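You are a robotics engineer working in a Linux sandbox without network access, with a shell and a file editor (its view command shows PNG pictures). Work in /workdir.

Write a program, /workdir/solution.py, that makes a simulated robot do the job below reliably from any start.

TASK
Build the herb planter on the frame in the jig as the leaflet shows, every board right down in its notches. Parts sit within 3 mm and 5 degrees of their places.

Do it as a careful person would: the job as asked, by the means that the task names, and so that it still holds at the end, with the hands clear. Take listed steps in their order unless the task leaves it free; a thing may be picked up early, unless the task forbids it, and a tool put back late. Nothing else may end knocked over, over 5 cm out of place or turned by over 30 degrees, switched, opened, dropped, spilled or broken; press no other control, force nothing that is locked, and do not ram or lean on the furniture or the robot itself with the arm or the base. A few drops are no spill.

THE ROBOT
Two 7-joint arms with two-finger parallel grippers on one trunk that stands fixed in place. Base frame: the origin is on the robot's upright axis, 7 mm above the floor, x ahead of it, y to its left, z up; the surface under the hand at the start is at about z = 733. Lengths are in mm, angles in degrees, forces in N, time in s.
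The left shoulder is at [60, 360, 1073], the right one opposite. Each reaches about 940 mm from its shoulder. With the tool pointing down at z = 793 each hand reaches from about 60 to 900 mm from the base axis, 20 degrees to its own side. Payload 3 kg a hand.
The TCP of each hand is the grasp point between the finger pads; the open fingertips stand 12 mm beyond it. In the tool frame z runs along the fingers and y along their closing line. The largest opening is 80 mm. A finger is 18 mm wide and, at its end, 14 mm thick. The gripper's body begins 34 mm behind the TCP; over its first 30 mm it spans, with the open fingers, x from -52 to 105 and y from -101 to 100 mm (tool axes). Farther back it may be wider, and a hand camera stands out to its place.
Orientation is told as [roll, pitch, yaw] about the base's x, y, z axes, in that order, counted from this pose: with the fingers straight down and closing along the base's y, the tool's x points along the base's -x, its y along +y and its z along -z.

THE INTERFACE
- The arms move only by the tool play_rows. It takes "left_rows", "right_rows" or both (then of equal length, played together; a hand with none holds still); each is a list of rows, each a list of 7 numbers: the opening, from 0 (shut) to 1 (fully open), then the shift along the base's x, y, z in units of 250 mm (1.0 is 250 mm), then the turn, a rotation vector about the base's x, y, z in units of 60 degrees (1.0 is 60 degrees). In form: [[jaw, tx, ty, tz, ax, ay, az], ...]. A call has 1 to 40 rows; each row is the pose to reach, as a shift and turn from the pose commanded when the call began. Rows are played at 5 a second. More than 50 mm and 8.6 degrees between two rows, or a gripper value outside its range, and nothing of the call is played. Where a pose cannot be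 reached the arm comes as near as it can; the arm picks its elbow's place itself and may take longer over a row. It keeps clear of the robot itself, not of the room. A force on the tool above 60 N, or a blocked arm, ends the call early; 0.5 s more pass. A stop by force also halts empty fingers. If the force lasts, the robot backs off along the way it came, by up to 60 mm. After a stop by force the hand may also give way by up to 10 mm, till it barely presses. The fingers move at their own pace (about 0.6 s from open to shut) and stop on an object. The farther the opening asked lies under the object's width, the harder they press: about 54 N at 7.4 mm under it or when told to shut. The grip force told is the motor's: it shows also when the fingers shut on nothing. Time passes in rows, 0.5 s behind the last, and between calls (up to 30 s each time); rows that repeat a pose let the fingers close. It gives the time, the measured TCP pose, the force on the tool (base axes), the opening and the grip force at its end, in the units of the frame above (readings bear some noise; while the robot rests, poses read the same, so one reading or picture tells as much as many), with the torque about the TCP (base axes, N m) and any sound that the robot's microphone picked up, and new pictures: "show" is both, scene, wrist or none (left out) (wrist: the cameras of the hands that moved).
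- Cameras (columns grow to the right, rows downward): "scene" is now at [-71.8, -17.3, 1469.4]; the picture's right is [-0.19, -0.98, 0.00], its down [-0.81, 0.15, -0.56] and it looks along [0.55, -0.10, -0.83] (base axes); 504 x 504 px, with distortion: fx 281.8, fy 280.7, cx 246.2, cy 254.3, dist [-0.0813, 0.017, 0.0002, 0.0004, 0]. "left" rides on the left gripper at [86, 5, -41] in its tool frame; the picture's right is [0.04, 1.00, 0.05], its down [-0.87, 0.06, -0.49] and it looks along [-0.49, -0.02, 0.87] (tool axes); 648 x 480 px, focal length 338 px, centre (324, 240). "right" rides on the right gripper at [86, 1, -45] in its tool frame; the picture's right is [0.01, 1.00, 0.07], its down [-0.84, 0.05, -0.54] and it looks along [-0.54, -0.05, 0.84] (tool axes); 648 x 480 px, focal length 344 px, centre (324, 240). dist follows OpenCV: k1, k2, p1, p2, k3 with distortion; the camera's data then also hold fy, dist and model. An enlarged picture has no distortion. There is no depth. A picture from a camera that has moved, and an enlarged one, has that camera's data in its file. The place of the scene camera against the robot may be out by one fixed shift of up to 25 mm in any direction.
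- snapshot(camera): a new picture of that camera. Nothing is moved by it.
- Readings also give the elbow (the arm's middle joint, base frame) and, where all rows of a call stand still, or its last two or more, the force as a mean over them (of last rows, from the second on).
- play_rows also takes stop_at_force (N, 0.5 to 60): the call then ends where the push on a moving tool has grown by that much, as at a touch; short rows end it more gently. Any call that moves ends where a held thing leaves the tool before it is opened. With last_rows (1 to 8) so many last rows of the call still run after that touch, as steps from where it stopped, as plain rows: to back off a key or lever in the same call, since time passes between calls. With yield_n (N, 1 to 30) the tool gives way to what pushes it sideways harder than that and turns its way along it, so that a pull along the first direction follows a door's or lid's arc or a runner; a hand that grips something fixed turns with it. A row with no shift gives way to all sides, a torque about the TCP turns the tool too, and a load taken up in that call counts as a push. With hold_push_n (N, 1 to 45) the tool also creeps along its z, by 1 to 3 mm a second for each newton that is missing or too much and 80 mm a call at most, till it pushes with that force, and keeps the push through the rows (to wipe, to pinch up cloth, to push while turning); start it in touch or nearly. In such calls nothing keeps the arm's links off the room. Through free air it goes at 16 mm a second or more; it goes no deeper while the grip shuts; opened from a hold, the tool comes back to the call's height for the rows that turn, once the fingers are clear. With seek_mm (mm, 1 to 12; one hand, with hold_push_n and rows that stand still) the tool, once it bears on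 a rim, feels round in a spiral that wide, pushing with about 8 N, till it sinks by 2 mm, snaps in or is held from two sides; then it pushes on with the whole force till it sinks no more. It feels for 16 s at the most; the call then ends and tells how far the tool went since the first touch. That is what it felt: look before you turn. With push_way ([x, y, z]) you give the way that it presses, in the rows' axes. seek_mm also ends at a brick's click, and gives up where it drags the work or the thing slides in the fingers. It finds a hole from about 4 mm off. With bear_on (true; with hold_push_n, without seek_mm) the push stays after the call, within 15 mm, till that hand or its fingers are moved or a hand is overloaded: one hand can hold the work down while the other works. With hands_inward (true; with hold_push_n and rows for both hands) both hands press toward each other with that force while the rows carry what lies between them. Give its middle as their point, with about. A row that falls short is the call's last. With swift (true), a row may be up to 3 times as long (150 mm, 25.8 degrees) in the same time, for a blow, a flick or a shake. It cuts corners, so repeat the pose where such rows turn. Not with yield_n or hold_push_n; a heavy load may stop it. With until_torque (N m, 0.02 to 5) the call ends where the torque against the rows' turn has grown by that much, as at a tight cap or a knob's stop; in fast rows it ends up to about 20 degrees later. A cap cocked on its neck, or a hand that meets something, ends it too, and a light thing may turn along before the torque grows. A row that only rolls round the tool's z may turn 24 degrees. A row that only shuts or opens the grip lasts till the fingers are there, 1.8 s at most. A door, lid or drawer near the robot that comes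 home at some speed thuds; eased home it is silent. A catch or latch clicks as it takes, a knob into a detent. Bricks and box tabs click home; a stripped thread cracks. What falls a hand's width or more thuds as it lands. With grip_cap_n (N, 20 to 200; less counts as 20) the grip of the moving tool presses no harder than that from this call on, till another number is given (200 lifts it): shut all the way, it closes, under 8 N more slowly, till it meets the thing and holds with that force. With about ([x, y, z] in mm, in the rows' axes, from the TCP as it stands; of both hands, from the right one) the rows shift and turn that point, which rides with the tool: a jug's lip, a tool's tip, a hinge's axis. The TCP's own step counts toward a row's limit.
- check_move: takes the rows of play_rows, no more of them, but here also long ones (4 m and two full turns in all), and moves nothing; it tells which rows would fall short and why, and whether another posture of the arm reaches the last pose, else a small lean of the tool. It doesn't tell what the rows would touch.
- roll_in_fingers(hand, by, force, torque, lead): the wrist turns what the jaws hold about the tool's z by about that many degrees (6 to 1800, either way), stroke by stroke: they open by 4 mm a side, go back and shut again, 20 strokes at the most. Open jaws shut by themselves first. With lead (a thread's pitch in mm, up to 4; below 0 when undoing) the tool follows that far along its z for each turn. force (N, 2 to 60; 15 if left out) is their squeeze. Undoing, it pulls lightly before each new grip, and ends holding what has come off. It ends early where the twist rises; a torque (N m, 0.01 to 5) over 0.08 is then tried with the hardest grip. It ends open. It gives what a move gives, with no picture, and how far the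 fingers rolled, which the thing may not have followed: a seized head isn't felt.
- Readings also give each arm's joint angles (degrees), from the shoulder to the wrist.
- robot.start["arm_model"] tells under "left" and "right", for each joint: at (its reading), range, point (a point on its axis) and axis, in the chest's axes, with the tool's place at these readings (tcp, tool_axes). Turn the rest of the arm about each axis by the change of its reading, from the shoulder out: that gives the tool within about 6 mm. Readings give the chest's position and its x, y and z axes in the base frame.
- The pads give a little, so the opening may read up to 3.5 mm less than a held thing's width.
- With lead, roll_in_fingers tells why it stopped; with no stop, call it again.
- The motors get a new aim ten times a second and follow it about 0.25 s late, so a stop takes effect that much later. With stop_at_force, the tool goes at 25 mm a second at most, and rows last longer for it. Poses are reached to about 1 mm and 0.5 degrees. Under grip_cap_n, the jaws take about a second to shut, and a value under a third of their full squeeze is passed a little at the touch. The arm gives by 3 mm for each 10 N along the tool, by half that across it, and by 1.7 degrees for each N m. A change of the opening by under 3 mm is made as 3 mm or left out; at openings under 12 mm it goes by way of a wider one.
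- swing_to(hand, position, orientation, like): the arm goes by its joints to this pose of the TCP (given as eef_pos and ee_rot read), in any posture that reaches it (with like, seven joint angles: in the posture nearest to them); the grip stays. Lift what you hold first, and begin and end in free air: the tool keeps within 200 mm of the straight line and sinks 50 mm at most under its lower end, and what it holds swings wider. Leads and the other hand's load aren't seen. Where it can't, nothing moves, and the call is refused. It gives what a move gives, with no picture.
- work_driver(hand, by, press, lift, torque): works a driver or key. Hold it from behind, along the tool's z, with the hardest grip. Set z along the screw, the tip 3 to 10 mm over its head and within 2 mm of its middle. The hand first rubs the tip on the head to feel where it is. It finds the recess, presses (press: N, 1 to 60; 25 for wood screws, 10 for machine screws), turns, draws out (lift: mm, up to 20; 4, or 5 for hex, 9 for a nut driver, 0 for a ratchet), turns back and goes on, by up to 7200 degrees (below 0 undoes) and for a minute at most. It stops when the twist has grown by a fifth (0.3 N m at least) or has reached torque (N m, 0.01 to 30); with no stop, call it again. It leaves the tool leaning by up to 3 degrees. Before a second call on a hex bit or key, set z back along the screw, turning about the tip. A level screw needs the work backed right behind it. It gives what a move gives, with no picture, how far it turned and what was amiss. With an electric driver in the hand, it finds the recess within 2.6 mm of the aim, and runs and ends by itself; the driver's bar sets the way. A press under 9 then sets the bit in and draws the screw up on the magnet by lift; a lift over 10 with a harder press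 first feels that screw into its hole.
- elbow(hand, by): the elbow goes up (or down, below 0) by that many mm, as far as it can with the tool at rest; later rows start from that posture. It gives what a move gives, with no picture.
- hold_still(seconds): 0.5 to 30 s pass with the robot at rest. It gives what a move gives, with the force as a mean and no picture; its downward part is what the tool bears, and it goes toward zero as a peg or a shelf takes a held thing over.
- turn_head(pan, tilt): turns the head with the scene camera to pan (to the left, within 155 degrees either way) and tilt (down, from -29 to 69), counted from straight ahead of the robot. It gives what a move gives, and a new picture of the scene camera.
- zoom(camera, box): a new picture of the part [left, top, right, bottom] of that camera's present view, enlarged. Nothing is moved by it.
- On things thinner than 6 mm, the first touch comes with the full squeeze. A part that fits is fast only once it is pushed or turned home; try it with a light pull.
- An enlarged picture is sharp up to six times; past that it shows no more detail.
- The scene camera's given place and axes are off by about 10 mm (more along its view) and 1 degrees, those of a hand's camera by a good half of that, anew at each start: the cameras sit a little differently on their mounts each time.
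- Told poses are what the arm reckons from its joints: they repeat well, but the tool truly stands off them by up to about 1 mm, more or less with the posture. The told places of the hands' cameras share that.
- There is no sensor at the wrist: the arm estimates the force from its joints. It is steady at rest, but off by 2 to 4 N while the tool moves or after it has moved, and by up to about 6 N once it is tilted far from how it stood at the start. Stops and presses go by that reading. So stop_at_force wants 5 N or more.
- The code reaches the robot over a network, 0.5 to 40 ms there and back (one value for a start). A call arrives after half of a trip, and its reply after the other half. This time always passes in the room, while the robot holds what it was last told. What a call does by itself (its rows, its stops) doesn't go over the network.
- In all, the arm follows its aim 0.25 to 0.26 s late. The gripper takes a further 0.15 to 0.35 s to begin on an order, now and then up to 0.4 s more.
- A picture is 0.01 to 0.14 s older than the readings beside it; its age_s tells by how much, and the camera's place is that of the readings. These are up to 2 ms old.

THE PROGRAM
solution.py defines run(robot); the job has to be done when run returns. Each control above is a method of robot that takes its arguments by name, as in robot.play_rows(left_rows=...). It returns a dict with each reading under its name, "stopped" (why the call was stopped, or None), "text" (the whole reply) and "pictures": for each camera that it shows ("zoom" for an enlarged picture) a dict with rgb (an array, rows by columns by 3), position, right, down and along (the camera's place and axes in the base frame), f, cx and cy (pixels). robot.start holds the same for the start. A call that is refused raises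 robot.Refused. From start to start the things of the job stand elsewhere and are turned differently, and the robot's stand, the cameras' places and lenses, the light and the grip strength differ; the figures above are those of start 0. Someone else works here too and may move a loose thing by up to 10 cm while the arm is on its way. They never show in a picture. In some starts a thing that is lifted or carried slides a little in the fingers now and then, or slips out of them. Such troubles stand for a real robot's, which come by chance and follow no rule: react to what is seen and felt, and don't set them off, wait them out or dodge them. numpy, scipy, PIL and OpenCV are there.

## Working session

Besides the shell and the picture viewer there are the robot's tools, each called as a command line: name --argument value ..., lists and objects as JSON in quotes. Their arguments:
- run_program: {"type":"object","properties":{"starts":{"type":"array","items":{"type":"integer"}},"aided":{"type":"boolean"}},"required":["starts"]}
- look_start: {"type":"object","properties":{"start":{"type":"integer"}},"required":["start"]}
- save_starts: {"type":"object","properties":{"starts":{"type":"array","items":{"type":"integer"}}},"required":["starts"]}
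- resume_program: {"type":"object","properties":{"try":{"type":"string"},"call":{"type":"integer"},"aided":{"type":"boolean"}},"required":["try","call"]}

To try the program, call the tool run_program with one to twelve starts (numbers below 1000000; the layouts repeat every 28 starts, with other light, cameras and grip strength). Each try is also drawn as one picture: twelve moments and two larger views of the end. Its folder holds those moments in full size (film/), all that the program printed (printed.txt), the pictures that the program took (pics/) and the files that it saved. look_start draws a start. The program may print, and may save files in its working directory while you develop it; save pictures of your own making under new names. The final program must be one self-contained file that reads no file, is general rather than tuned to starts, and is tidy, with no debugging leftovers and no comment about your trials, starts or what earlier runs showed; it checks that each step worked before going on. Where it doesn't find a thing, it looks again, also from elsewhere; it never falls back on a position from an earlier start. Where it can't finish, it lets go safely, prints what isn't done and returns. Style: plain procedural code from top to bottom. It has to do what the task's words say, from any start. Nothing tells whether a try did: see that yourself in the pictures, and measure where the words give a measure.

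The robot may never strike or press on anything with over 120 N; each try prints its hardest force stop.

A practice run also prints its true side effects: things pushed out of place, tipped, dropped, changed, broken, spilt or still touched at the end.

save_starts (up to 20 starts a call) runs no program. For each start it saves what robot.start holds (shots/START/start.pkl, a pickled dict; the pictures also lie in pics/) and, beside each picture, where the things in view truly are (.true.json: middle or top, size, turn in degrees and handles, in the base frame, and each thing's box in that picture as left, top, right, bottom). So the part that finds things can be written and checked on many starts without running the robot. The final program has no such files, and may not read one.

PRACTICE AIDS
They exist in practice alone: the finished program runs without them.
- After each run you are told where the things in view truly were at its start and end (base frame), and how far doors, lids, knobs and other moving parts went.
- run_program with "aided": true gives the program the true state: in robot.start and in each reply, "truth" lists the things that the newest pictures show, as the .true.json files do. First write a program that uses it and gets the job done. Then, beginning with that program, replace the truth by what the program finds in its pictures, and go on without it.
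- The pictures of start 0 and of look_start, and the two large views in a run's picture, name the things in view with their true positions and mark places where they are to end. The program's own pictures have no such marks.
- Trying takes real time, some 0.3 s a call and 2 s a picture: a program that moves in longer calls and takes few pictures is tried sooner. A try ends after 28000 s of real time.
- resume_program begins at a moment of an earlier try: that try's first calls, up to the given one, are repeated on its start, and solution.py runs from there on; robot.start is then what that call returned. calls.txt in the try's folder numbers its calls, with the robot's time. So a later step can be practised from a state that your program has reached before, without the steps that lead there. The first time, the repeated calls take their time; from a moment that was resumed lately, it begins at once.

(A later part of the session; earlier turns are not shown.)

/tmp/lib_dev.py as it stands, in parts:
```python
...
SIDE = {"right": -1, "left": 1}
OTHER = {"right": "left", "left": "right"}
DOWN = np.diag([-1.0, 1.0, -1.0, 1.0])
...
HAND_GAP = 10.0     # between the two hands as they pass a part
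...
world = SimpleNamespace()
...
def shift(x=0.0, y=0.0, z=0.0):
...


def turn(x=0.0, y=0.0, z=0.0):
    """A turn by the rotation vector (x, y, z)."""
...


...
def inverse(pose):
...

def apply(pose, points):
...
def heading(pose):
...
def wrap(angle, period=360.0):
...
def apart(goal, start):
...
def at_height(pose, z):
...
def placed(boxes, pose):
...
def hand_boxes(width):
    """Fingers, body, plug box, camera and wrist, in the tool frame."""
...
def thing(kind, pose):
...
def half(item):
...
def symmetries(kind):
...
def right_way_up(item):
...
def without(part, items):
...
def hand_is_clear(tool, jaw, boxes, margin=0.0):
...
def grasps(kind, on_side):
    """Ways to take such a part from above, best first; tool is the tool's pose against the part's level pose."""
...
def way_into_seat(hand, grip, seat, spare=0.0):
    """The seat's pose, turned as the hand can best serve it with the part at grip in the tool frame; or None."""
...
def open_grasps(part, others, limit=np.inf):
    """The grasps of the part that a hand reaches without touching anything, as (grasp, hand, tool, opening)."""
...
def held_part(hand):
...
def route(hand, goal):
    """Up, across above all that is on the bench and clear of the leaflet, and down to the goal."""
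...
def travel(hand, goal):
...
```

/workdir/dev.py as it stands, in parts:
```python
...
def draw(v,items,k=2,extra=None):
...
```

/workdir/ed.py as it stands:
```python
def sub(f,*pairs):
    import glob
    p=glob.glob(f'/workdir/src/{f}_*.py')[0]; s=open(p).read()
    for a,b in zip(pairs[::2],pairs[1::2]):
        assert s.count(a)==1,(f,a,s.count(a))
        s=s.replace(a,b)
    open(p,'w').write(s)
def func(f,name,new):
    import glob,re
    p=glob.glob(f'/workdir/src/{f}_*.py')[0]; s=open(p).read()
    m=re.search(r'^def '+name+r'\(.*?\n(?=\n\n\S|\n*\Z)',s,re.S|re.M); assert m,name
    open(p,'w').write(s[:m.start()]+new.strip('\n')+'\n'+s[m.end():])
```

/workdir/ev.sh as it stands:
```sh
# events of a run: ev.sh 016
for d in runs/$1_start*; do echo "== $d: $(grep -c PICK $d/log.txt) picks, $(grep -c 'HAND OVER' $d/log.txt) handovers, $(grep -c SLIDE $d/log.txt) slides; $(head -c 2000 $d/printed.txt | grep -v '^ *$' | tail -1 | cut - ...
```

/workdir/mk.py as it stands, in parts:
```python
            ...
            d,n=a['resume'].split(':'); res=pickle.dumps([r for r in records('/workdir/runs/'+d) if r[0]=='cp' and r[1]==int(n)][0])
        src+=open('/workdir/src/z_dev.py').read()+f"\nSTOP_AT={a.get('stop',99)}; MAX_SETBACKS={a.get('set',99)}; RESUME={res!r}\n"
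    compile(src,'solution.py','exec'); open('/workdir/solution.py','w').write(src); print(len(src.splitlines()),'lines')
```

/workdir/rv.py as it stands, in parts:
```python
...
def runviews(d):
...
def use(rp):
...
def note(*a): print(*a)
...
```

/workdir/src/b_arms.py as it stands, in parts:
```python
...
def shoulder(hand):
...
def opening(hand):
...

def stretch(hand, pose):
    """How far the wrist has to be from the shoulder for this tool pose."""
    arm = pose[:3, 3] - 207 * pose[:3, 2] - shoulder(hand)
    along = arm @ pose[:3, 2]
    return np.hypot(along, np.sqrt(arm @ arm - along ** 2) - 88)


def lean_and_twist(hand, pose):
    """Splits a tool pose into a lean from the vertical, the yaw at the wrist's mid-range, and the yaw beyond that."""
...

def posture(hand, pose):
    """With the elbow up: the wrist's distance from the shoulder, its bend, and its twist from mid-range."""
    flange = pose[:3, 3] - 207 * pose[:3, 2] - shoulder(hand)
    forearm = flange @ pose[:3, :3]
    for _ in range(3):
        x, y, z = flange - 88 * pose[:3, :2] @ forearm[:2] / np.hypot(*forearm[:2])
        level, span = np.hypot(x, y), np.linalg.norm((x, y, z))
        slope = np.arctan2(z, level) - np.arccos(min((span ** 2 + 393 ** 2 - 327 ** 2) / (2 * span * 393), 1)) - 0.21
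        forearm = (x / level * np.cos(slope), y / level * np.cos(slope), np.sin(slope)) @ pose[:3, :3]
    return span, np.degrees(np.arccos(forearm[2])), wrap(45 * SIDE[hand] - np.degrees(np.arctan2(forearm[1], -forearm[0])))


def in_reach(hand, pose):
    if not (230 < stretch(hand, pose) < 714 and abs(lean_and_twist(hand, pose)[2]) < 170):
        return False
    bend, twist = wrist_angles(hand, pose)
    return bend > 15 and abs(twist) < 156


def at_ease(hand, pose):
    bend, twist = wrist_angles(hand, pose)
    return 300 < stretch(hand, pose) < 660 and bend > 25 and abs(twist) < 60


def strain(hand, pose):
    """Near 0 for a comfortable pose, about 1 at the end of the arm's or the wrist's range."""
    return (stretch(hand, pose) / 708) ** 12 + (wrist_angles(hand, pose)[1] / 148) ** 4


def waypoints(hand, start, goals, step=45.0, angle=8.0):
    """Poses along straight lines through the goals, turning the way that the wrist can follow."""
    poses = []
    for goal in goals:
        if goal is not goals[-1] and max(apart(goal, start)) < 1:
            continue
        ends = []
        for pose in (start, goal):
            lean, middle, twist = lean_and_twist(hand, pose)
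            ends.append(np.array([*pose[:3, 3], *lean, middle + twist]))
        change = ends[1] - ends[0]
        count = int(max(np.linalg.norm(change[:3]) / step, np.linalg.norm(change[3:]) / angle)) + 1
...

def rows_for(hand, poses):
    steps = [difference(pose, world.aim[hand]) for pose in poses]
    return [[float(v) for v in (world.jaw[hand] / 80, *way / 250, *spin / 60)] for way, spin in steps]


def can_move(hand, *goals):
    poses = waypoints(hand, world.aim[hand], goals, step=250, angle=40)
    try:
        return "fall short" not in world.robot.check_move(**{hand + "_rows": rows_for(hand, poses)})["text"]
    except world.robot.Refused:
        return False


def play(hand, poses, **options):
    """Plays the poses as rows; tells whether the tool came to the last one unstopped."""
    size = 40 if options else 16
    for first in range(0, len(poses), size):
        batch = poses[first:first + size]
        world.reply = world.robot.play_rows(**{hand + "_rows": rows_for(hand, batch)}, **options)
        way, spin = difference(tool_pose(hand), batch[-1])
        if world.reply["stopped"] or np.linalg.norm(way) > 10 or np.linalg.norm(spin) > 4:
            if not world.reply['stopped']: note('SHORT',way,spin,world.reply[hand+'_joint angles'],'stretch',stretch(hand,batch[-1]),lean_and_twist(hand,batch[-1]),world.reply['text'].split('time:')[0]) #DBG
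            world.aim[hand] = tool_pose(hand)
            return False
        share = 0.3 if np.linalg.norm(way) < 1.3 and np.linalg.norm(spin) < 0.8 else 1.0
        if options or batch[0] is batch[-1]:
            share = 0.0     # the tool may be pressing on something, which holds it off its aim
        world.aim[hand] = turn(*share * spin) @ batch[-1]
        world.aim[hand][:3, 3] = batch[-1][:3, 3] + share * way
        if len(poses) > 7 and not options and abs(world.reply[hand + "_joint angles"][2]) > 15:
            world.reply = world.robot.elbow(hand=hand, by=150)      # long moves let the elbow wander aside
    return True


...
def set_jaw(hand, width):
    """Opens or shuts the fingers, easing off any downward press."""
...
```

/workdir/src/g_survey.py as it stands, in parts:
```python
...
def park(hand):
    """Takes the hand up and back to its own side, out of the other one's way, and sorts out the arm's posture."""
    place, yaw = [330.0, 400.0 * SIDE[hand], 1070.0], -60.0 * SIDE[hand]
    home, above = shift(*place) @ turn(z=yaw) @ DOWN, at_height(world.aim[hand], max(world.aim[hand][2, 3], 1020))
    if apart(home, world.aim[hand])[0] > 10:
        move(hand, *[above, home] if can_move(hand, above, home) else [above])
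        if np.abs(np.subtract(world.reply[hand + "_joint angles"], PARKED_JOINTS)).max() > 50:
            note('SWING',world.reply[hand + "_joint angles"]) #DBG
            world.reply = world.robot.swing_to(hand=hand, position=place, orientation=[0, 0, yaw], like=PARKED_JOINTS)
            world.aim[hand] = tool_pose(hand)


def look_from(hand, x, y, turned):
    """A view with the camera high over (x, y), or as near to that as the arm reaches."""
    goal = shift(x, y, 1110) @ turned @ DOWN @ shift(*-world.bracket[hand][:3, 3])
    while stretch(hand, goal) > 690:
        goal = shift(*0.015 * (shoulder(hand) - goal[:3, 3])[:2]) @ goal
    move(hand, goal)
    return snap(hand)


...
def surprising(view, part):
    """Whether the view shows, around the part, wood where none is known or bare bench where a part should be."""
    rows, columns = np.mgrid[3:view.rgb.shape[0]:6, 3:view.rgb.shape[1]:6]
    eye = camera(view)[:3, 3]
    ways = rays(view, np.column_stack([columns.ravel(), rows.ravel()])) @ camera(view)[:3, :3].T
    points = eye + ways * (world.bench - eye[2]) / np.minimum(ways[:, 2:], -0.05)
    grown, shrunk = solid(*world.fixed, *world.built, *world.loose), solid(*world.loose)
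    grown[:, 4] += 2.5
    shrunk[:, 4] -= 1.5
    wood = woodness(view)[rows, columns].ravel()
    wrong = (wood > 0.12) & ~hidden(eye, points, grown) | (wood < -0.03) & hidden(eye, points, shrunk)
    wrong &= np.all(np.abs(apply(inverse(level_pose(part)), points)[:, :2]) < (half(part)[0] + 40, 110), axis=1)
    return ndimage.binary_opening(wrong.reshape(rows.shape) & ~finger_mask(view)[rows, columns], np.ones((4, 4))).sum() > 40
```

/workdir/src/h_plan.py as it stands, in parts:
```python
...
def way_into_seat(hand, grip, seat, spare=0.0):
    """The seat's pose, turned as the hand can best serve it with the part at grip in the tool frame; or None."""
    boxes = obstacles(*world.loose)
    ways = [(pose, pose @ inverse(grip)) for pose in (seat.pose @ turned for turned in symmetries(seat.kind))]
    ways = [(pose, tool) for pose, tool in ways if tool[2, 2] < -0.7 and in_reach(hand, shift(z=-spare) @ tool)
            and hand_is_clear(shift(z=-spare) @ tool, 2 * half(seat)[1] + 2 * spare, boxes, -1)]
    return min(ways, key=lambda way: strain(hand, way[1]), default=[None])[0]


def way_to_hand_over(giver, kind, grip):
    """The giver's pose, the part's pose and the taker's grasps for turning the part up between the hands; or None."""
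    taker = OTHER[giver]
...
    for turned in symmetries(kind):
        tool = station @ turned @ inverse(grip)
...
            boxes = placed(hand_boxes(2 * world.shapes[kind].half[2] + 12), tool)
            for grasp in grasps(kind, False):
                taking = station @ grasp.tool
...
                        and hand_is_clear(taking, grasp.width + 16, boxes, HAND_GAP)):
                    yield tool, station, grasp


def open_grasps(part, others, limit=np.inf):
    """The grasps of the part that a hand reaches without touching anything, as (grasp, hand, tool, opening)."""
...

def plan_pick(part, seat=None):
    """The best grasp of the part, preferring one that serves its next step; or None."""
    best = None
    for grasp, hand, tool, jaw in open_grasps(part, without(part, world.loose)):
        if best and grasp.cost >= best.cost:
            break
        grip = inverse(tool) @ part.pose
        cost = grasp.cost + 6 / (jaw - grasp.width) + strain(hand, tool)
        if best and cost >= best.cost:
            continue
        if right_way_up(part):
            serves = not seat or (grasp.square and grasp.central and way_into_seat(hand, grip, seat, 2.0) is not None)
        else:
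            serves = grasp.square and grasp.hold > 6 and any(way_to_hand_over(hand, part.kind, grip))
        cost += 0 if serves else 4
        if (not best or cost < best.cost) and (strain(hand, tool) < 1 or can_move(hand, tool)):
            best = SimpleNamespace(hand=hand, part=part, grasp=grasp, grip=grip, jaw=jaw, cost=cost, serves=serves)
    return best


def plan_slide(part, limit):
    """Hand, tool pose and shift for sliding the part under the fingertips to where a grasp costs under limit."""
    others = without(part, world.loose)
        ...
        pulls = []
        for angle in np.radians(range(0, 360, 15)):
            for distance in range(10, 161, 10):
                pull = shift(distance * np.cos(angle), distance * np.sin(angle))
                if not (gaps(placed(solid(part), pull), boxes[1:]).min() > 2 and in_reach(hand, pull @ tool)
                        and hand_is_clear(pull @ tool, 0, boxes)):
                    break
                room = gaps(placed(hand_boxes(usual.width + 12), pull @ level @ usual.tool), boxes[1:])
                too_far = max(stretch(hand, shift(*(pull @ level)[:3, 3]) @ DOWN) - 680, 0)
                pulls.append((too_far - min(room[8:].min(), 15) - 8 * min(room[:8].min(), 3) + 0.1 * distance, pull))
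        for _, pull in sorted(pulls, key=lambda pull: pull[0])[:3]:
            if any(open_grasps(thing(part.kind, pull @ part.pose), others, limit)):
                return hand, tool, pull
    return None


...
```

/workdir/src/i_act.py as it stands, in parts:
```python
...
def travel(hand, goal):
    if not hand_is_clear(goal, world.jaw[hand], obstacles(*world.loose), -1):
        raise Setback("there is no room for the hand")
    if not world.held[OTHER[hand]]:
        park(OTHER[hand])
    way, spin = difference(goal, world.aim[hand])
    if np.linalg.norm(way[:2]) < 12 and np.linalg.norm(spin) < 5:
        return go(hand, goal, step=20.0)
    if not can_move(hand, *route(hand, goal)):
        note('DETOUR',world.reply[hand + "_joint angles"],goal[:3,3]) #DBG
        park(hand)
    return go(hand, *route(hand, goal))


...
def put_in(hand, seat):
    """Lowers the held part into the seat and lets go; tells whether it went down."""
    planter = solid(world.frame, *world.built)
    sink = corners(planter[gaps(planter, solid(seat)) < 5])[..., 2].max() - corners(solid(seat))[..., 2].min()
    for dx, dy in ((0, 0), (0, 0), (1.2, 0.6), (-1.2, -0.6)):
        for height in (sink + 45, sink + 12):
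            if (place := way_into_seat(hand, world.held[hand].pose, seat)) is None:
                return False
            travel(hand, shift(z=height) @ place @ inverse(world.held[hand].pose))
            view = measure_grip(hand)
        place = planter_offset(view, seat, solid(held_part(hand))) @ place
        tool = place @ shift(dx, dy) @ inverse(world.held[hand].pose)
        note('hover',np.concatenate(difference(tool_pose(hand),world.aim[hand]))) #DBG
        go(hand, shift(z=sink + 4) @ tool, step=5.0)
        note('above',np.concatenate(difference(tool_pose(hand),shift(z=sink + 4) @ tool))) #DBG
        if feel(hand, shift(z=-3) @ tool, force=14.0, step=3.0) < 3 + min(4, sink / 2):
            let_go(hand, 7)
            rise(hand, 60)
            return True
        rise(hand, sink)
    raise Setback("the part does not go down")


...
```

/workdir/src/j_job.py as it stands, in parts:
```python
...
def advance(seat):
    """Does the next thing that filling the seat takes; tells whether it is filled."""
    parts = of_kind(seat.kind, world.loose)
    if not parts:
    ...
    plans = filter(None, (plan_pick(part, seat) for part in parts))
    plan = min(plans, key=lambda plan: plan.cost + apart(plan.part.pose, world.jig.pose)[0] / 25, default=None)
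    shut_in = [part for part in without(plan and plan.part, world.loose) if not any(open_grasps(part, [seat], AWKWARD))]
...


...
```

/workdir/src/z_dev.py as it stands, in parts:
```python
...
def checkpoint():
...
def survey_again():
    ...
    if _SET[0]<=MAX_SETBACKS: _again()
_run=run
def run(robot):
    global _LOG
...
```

```bash
cd /workdir && python - <<'E'
import re
p='src/b_arms.py'; s=open(p).read()
a=s.index('def stretch('); b=s.index('def rows_for(')
s=s[:a]+'''def posture(hand, pose):
    """With the elbow up: the wrist's distance from the shoulder, its bend, and its twist from mid-range."""
    flange = pose[:3, 3] - 207 * pose[:3, 2] - shoulder(hand)
    forearm = flange @ pose[:3, :3]
    for _ in range(3):
        x, y, z = flange - 88 * pose[:3, :2] @ forearm[:2] / np.hypot(*forearm[:2])
        level, span = np.hypot(x, y), np.linalg.norm((x, y, z))
        slope = np.arctan2(z, level) - np.arccos(min((span ** 2 + 393 ** 2 - 327 ** 2) / (2 * span * 393), 1)) - 0.21
        forearm = (x / level * np.cos(slope), y / level * np.cos(slope), np.sin(slope)) @ pose[:3, :3]
    return span, np.degrees(np.arccos(forearm[2])), wrap(45 * SIDE[hand] - np.degrees(np.arctan2(forearm[1], -forearm[0])))


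def in_reach(hand, pose, slack=0.0):
    span, bend, twist = posture(hand, pose)
    return 230 - slack < span < 714 + slack / 2 and bend > 20 - slack and abs(twist) < 156 + slack


def at_ease(hand, pose):
    span, bend, twist = posture(hand, pose)
    return 300 < span < 660 and bend > 25 and abs(twist) < 60


def strain(hand, pose):
    """Near 0 for a comfortable pose, about 1 at the end of the arm's or the wrist's range."""
    span, bend, twist = posture(hand, pose)
    return (span / 708) ** 12 + (24 / bend) ** 4 + (twist / 148) ** 4


def coordinates(hand, pose):
    """A tool pose as its place, its lean from the vertical, and its yaw as the wrist counts it."""
    x, y, z = pose[:3, 2]
    lean = np.array([y, -x, 0]) * np.degrees(np.arctan2(np.hypot(x, y), -z)) / max(np.hypot(x, y), 1e-9)
    yaw = heading(turn(*-lean) @ pose @ DOWN)
    out = pose[:3, 3] - 207 * pose[:3, 2] - shoulder(hand)
    about = np.degrees(np.arctan2(out[1], out[0])) - 45 * SIDE[hand] + posture(hand, pose)[2]
    return np.array([*pose[:3, 3], *apply(turn(z=-yaw), lean)[:2], about + wrap(yaw - about)])


def waypoints(hand, start, goals, step=45.0, angle=8.0):
    """Poses along straight lines through the goals, turning the way that the wrist can follow."""
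    poses = []
    for goal in goals:
        if goal is not goals[-1] and max(apart(goal, start)) < 1:
            continue
        first = coordinates(hand, start)
        change = coordinates(hand, goal) - first
        count = int(max(np.linalg.norm(change[:3]) / step, np.linalg.norm(change[3:]) / angle)) + 1
        while True:
            steps = first + np.outer(np.arange(1, count + 1) / count, change)
            leg = [shift(*v[:3]) @ turn(z=v[5]) @ turn(*v[3:5]) @ DOWN for v in steps]
            cosines = [(np.sum(a[:3, :3] * b[:3, :3]) - 1) / 2 for a, b in zip([start] + leg, leg)]
            if min(cosines) >= np.cos(np.radians(angle * 1.03)):
                break
            count += 1
        poses += leg
        start = goal
    return poses


def can_follow(hand, *goals):
    """Whether the elbow is up, and can stay so while the tool goes through the goals."""
    return (abs(world.reply[hand + "_joint angles"][2]) < 60
            and all(in_reach(hand, pose, 8.0) for pose in waypoints(hand, world.aim[hand], goals)))


'''+s[b:]
a=s.index('def can_move('); b=s.index('def play(')
s=s[:a]+s[b:]
s=s.replace("'stretch',stretch(hand,batch[-1]),lean_and_twist(hand,batch[-1])","np.array(posture(hand,batch[-1]))")
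s=s.replace("        if len(poses) > 7 and not options and","        if abs(world.reply[hand + '_joint angles'][2]) > 45: note('WOUND',hand,world.reply[hand + '_joint angles'],batch[-1][:3,3],np.array(posture(hand,batch[-1]))) #DBG\n        if len(poses) > 7 and not options and")
open(p,'w').write(s)
import sys; sys.path.insert(0,'/workdir')
from ed import *
sub('g','stretch(hand, goal) > 690','posture(hand, goal)[0] > 690','if can_move(hand, above, home)','if can_follow(hand, above, home)','[330.0, 400.0','[450.0 if world.held[hand] else 330.0, 400.0')
sub('i','if not can_move(','if not can_follow(',"""goal[:3,3]) #DBG
        park""","""goal[:3,3],[np.abs([posture(hand,p) for p in waypoints(hand,world.aim[hand],route(hand,goal))]).__getattribute__(f)(axis=0) for f in ('min','max')]) #DBG
        park""")
sub('h','stretch(hand, shift(*(pull @ level)[:3, 3]) @ DOWN)','posture(hand, shift(*(pull @ level)[:3, 3]) @ DOWN)[0]')
func('h','way_to_hand_over','''
def way_to_hand_over(giver, kind, grip):
    """The giver's pose, the part's pose and the taker's grasp for turning the part up between the hands; or None."""
    taker = OTHER[giver]
    station = shift(490, 0, world.bench + 225) @ turn(x=-45 * SIDE[taker])
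    for turned in symmetries(kind):
        tool = station @ turned @ inverse(grip)
        if tool[2, 2] < -0.3 and at_ease(giver, tool):
            boxes = placed(hand_boxes(2 * world.shapes[kind].half[2] + 12), tool)
            for grasp in grasps(kind, False):
                taking = station @ grasp.tool
                if (grasp.square and grasp.hold > 8 and at_ease(taker, taking)
                        and hand_is_clear(taking, grasp.width + 16, boxes, HAND_GAP)):
                    return tool, station, grasp
    return None
''')
func('h','plan_pick','''
def plan_pick(part, seat=None):
    """The best grasp of the part, preferring one that serves its next step; or None."""
    best = SimpleNamespace(cost=np.inf)
    least = 0 if right_way_up(part) else 1.5
    for grasp, hand, tool, jaw in open_grasps(part, without(part, world.loose)):
        if grasp.cost + least >= best.cost:
            break
        grip = inverse(tool) @ part.pose
        cost = grasp.cost + 6 / (jaw - grasp.width) + strain(hand, tool)
        if cost + least >= best.cost:
            continue
        if right_way_up(part):
            way = seat and grasp.square and grasp.central and way_into_seat(hand, grip, seat, 2.0)
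            cost += strain(hand, way[1]) if way else 4 * bool(seat)
        else:
            way = grasp.square and grasp.hold > 6 and way_to_hand_over(hand, part.kind, grip)
            cost += way[2].cost / 2 + (not way[2].central) if way else 7
        if cost < best.cost:
            best = SimpleNamespace(hand=hand, part=part, grasp=grasp, grip=grip, jaw=jaw, cost=cost, serves=bool(way))
    return best if best.cost < np.inf else None
''')
sub('h','''"""The seat's pose, turned as the hand can best serve it with the part at grip in the tool frame; or None."""''','''"""The seat's pose, turned as the hand can best serve it with the part at grip, and the tool's pose there; or None."""''','default=[None])[0]','default=None)')
sub('i','''            if (place := way_into_seat(hand, world.held[hand].pose, seat)) is None:
                return False
            travel(hand, shift(z=height) @ place @ inverse(world.held[hand].pose))
''','''            if not (way := way_into_seat(hand, world.held[hand].pose, seat)):
                return False
            place, tool = way
            travel(hand, shift(z=height) @ tool)
''')
E
grep -n "stretch\|can_move\|lean_and" src/[a-m]*.py; for s in 1 2 3 4 5 7; do echo == $s; grep -B4 -A4 "SETBACK things" runs/016_start$s/log.txt | grep -v "checkpoint\|planter" | cut -c1-150; done; grep -h confirm runs/016*/log.txt | awk '{print $(NF-1)}' | sort -n | head -20 | tr '\n' ' '
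```

```text
== 1
  63   95.4 confirm cap [-0.41  0.02  0.   -0.    0.    0.02] 0.66 False
  65   99.1 feel [ 0.45 -0.1   5.52 -0.12 -0.04  0.21] [-4.2, -2.4, 11.2] None
  66  106.0 slid [ 1.45  3.9   6.8   0.13 -0.21  0.36] [-2.0, 4.8, 10.5] None
  68  107.7 confirm cap [-1.27 -1.97  0.   -0.   -0.   -2.51] 0.55 False
  68  107.7 SETBACK things are not where they were
 113  160.9 loose [3, 6, 6, 2, 2] [0.74 0.74 0.74]
 117  160.9 SLIDE right cap [ 875.81 -356.52  762.57] [ 0.56 -0.32 -0.77] [-7.07 -7.07  0.  ]
 121  177.3 confirm cap [-0.46  0.56  0.   -0.   -0.    0.03] 0.74 False
== 2
  73  108.8 confirm cap [ 0.23 -0.04 -0.   -0.   -0.    0.07] 0.77 False
  75  112.2 feel [ 1.09  0.13  4.73 -0.08 -0.18 -0.18] [1.4, -1.7, 7.9] None
  76  116.3 slid [ 1.79  0.91  7.    0.02 -0.34  0.05] [4.9, 0.3, 8.8] None
  78  118.1 confirm cap [-1.78 -0.36 -0.   -0.    0.    0.  ] 0.52 False
  78  118.1 SETBACK things are not where they were
 126  172.4 loose [3, 6, 6, 2, 2] [0.71 0.72 0.73]
 131  172.4 SLIDE right cap [ 877.45 -321.39  767.47] [ 0.57 -0.3  -0.77] [ 0. 10.  0.]
 135  189.5 confirm cap [ 0.25 -0.01  0.   -0.    0.    0.05] 0.79 False
== 3
  66   95.7 confirm cap [-0.44  0.65 -0.    0.   -0.    0.02] 0.81 False
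  68   99.4 feel [ 0.8   0.45  5.    0.16 -0.26 -0.05] [-1.3, -2.6, 8.9] None
  69  103.9 slid [ 1.2   2.69  7.1   0.03 -0.43  0.09] [-3.7, -1.1, 12.4] None
  71  105.6 confirm cap [-0.83 -1.48  0.   -0.    0.    0.39] 0.39 False
  71  105.6 SETBACK things are not where they were
 122  165.2 loose [3, 6, 6, 2, 2] [0.68 0.69 0.71]
 125  165.2 PICK right cap 2 [ 868.22 -199.39  741.54] grip [61.2  -0.   32.02] jaw 44.87 cost 6.95 True
 129  182.6 confirm cap [-0.87  0.93 -0.    0.   -0.    0.12] 0.73 False
== 4
 338  349.9 confirm cap [-0.15 -0.24 -0.    0.   -0.    0.07] 0.8 False
 340  353.5 feel [ 1.07  0.38  4.29  0.18 -0.39 -0.08] [-3.0, -0.7, 9.7] None
 341  355.8 slid [ 1.77  1.73  7.1   0.   -0.43  0.19] [1.7, 4.4, 7.1] None
 343  357.5 confirm cap [ 8.01 14.81 -0.    0.    0.   -0.07] 0.79 True
 343  357.5 SETBACK things are not where they were
 392  413.5 loose [0, 4, 4, 2, 2] [0.75 0.78 0.79]
 396  413.5 PICK right cap 2 [ 882.09 -243.89  755.04] grip [-11.85   0.     4.33] jaw 44.93 cost 5.41 True
 400  428.2 confirm cap [ 0.42 -0.02 -0.   -0.    0.    0.01] 0.79 False
--
 661  773.9 feel [ 0.18 -0.55  0.46  0.16  0.04  0.07] [-0.4, -0.9, 0.3] None
 663  776.4 PICK right short 2 [397.29  14.95 766.32] grip [-1.47  0.   14.34] jaw 29.5 cost 1.56 True
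 670  785.6 confirm short [-0.44  1.18  0.    0.   -0.    0.07] 0.73 True
 670  785.6 SETBACK things are not where they were
 715  837.0 loose [0, 0, 2, 2, 2] [0.81 0.82 0.83]
 715  837.0 PICK right short 2 [396.73  16.17 766.33] grip [-1.47  0.   14.34] jaw 29.5 cost 1.56 True
 719  845.6 confirm short [-0.14  0.05  0.    0.   -0.    0.04] 0.78 True
== 5
  77  123.7 confirm cap [ 0.21  0.38 -0.01  0.    0.    0.01] 0.74 False
  79  127.2 feel [ 0.67 -0.02  4.38 -0.09 -0.02 -0.11] [-3.2, 0.8, 11.1] None
  80  129.4 slid [ 0.64 -1.65  6.7  -0.04 -0.22 -0.21] [-0.3, -0.1, 9.4] None
  82  131.1 confirm cap [-1.11  0.45 -0.01 -0.    0.   -0.26] 0.49 False
  82  131.1 SETBACK things are not where they were
 133  190.0 loose [3, 6, 6, 2, 2] [0.74 0.74 0.75]
 134  190.0 PICK right cap 2 [838.05  90.46 749.74] grip [92.39  0.   64.33] jaw 32.54 cost 10.97 True
 139  209.7 confirm cap [-0.14  1.27 -0.    0.   -0.    0.07] 0.74 False
== 7
 495  615.0 feel [ 0.77 -0.53  2.07  0.51  0.12  0.14] [0.2, 1.8, 7.2] None
 497  617.0 PICK right short 2 [429.65 -33.35 769.24] grip [-1.63  0.   15.27] jaw 30.17 cost 1.56 True
 505  628.0 confirm short [ 0.3  -0.82  0.    0.    0.   -0.02] 0.76 True
 505  628.0 SETBACK things are not where they were
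 550  677.5 loose [0, 0, 2, 2, 2] [0.82 0.83 0.84]
 550  677.5 PICK right short 2 [429.69 -34.07 769.24] grip [-1.63  0.   15.27] jaw 30.17 cost 1.56 True
 554  685.6 confirm short [ 0.45 -0.11  0.    0.    0.   -0.01] 0.76 True
0.39 0.49 0.52 0.54 0.55 0.57 0.58 0.58 0.6 0.61 0.62 0.63 0.64 0.65 0.65 0.65 0.66 0.66 0.67 0.67 
```

```bash
cd /workdir && cat > rv2.py <<'E'
# python rv2.py run:call ... -> /tmp/v.png
from rv import *
ims=[]
for a in sys.argv[1:]:
    run,c=a.split(':'); R=runviews(run); v=use(R[int(c)]); its=[*world.fixed[:2],*world.built,*world.loose]
    if world.held[v.hand]: its.append(thing(world.held[v.hand].kind,v.tool@world.held[v.hand].pose))
    k=2 if len(sys.argv)<3 else 1.1 if len(sys.argv)<6 else 0.8
    ims.append(draw(v,its,k))
n=1 if len(ims)==1 else 2 if len(ims)<5 else 3
while len(ims)%n: ims.append(ims[0]*0)
Image.fromarray(np.vstack([np.hstack(ims[i:i+n]) for i in range(0,len(ims),n)])).save('/tmp/v.png')
E
python rv2.py 016_start3:71 016_start2:78 016_start4:670 016_start7:505
```

```text
(no output)
```

View /tmp/v.png

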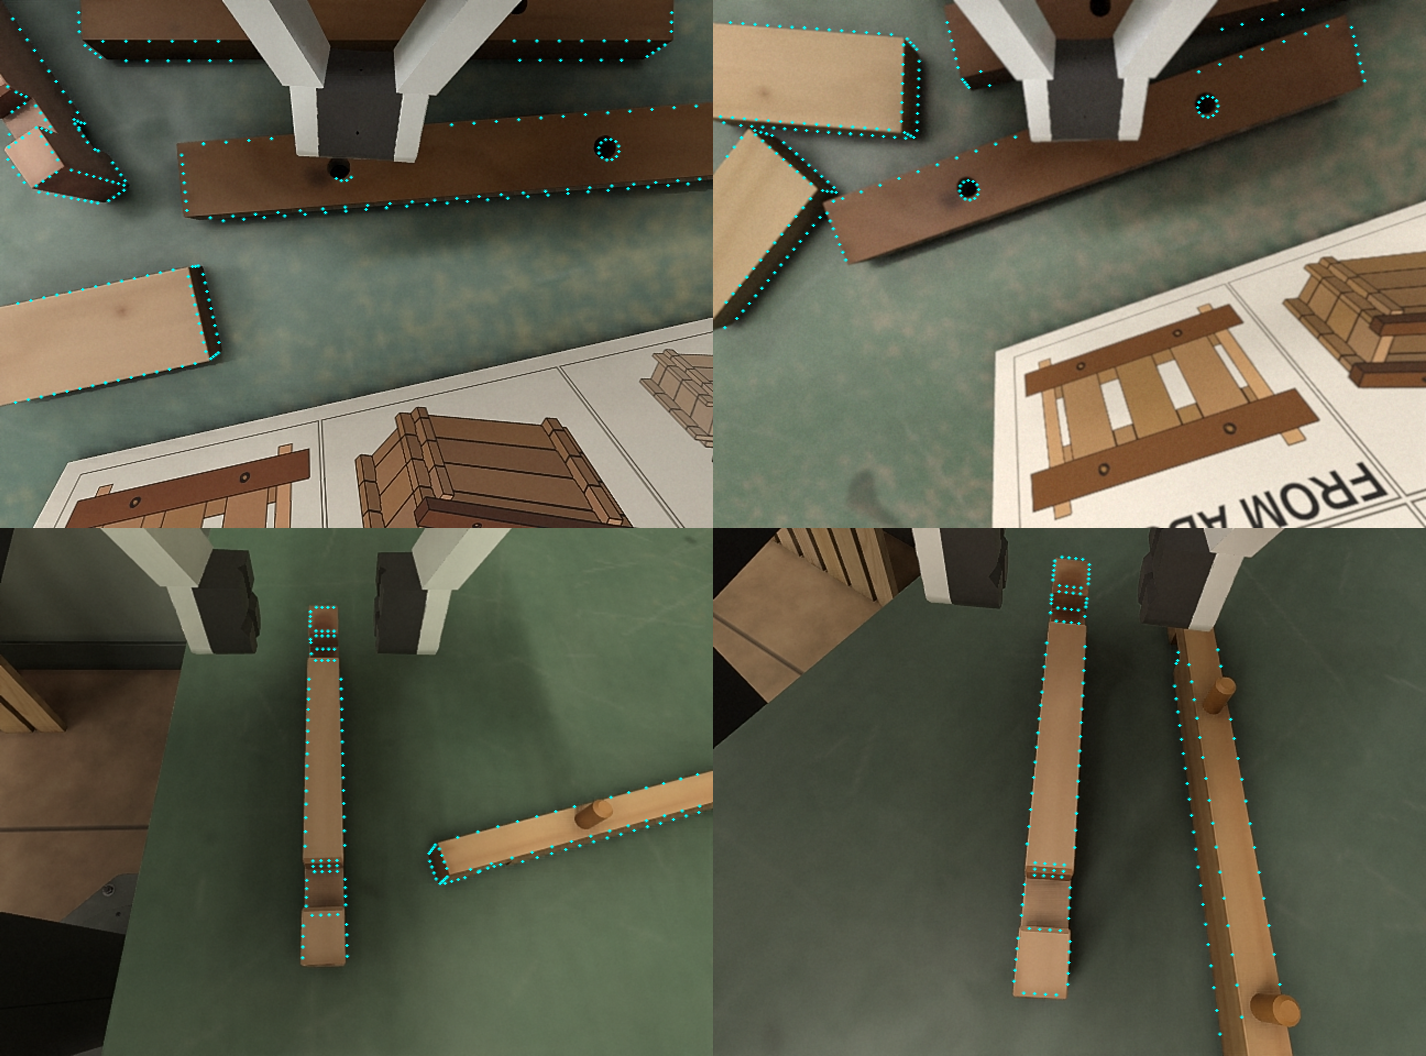

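```bash
cd /workdir && python - <<'E'
import sys; sys.path.insert(0,'/workdir')
from ed import *
sub('g','''    wrong &= np.all(''','''    wrong &= apply(inverse(world.jig.pose), points)[:, 1] > -380
    wrong &= np.all(''')
s=open('src/z_dev.py').read()
s=s.replace('''_run=run
''','''_play=play; _D=SimpleNamespace(rng=None,left=None,n=0,at=[],picks=0)
def play(hand,poses,**o):
    if _D.left is not None and world.held[hand] and not o and poses[0] is not poses[-1]:
        if _D.left<len(poses):
            i=_D.left; _D.left=None
            if i: _play(hand,poses[:i])
            note('TEST DROP',world.held[hand].kind,held_part(hand).pose[:3,3])
            world.jaw[hand]=opening(hand)+5; _play(hand,(poses[i:]+poses[-1:]*3)[:4]); set_jaw(hand,0); _D.n+=1
            return False
        _D.left-=len(poses)
    return _play(hand,poses,**o)
_pick=pick
def pick(plan):
    if _D.rng is None:
        _D.rng=np.random.default_rng(int(abs(world.jig.pose[0,3]*1000))+DROPS)
        _D.at=list(_D.rng.choice(np.arange(1,21),DROPS,replace=False))
    _D.picks+=1; _D.left=None
    _pick(plan)
    if _D.picks in _D.at: _D.left=int(_D.rng.integers(0,16))
def scenes():
    global STOP_AT
    rng=_D.rng=np.random.default_rng(int(abs(world.jig.pose[0,3]*1000))); STOP_AT=int(rng.choice([0,0,1,2,3,4,5,7,9,11]))
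    try: _build()
    except GiveUp: pass
    done=[]
    for k in range(3):
        for p in rng.permutation(world.loose):
            if all(np.linalg.norm(p.pose[:2,3]-d)>230 for d in done) and right_way_up(p) and (plan:=plan_pick(p)) and plan.cost<6: break
        else: break
        try:
            pick(plan); hand=plan.hand
            goal=at_height(world.aim[hand],world.bench+150+10*len(world.built)); goal[:2,3]=world.jig.pose[:2,3]; goal=goal@turn(z=rng.uniform(-30,30))
            n=len(waypoints(hand,world.aim[hand],route(hand,goal))); _D.left=int(n*rng.uniform(*[(0,.4),(.1,.6),(.6,1)][k]))
            travel(hand,goal)
        except Setback as e: note('SETBACK',e)
        done.append(world.aim[plan.hand][:2,3]); world.held[plan.hand]=None; world.just_surveyed=True
    STOP_AT=99; checkpoint(); survey_again(); checkpoint()
_build=build
def build(): scenes() if DROPS<0 else _build()
_run=run
''')
open('src/z_dev.py','w').write(s)
s=open('mk.py').read().replace("RESUME={res!r}","DROPS={a.get('drops',0)}; RESUME={res!r}"); open('mk.py','w').write(s)
E
sed -i 's/SETBACK|STOP/SETBACK|WOUND|TEST DROP|STOP/' ev.sh; python mk.py set=5 drops=-1; awk '$1>=498 && $1<=512' runs/016_start1/log.txt | cut -c1-200
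```

```text
1482 lines
 499  637.8 planter [1.08 0.61 1.11 0.09 0.04 0.1 ] 0.78
 499  637.8 planter [ 0.58  0.38  0.67 -0.02  0.06  0.36] 0.75
 499  637.8 SEATED strip 15 [-0.32  0.24  0.3 ] [0.35 0.14 0.08] 0.7
 499  637.8 --- checkpoint 16 elbows [-147.2, 374.0, 1324.9] [241.0, -318.1, 1341.9]
 499  637.8 PICK left strip 2 [750.82 312.45 740.82] grip [-24.33   0.     1.61] jaw 31.05 cost 2.49 True
 504  644.6 confirm strip [-0.4  -0.59 -0.    0.    0.   -0.1 ] 0.67 False
 506  648.3 feel [ 0.08 -0.39 -0.03 -0.06  0.08  0.16] [0.2, -0.6, -0.3] None
 507  649.8 grip 15.0 15.05 31.4 [0.1, 0.1, 0.2]
 510  653.5 SOUND ['heard: thud']
 510  653.5 STOP stopped in row 9 (left hand): the held thing left the tool; the commanded pose is now the measured one
 510  653.5 SETBACK the left hand was stopped: stopped in row 9 (left hand): the held thing left the tool; the commanded pose is now the measured one
```

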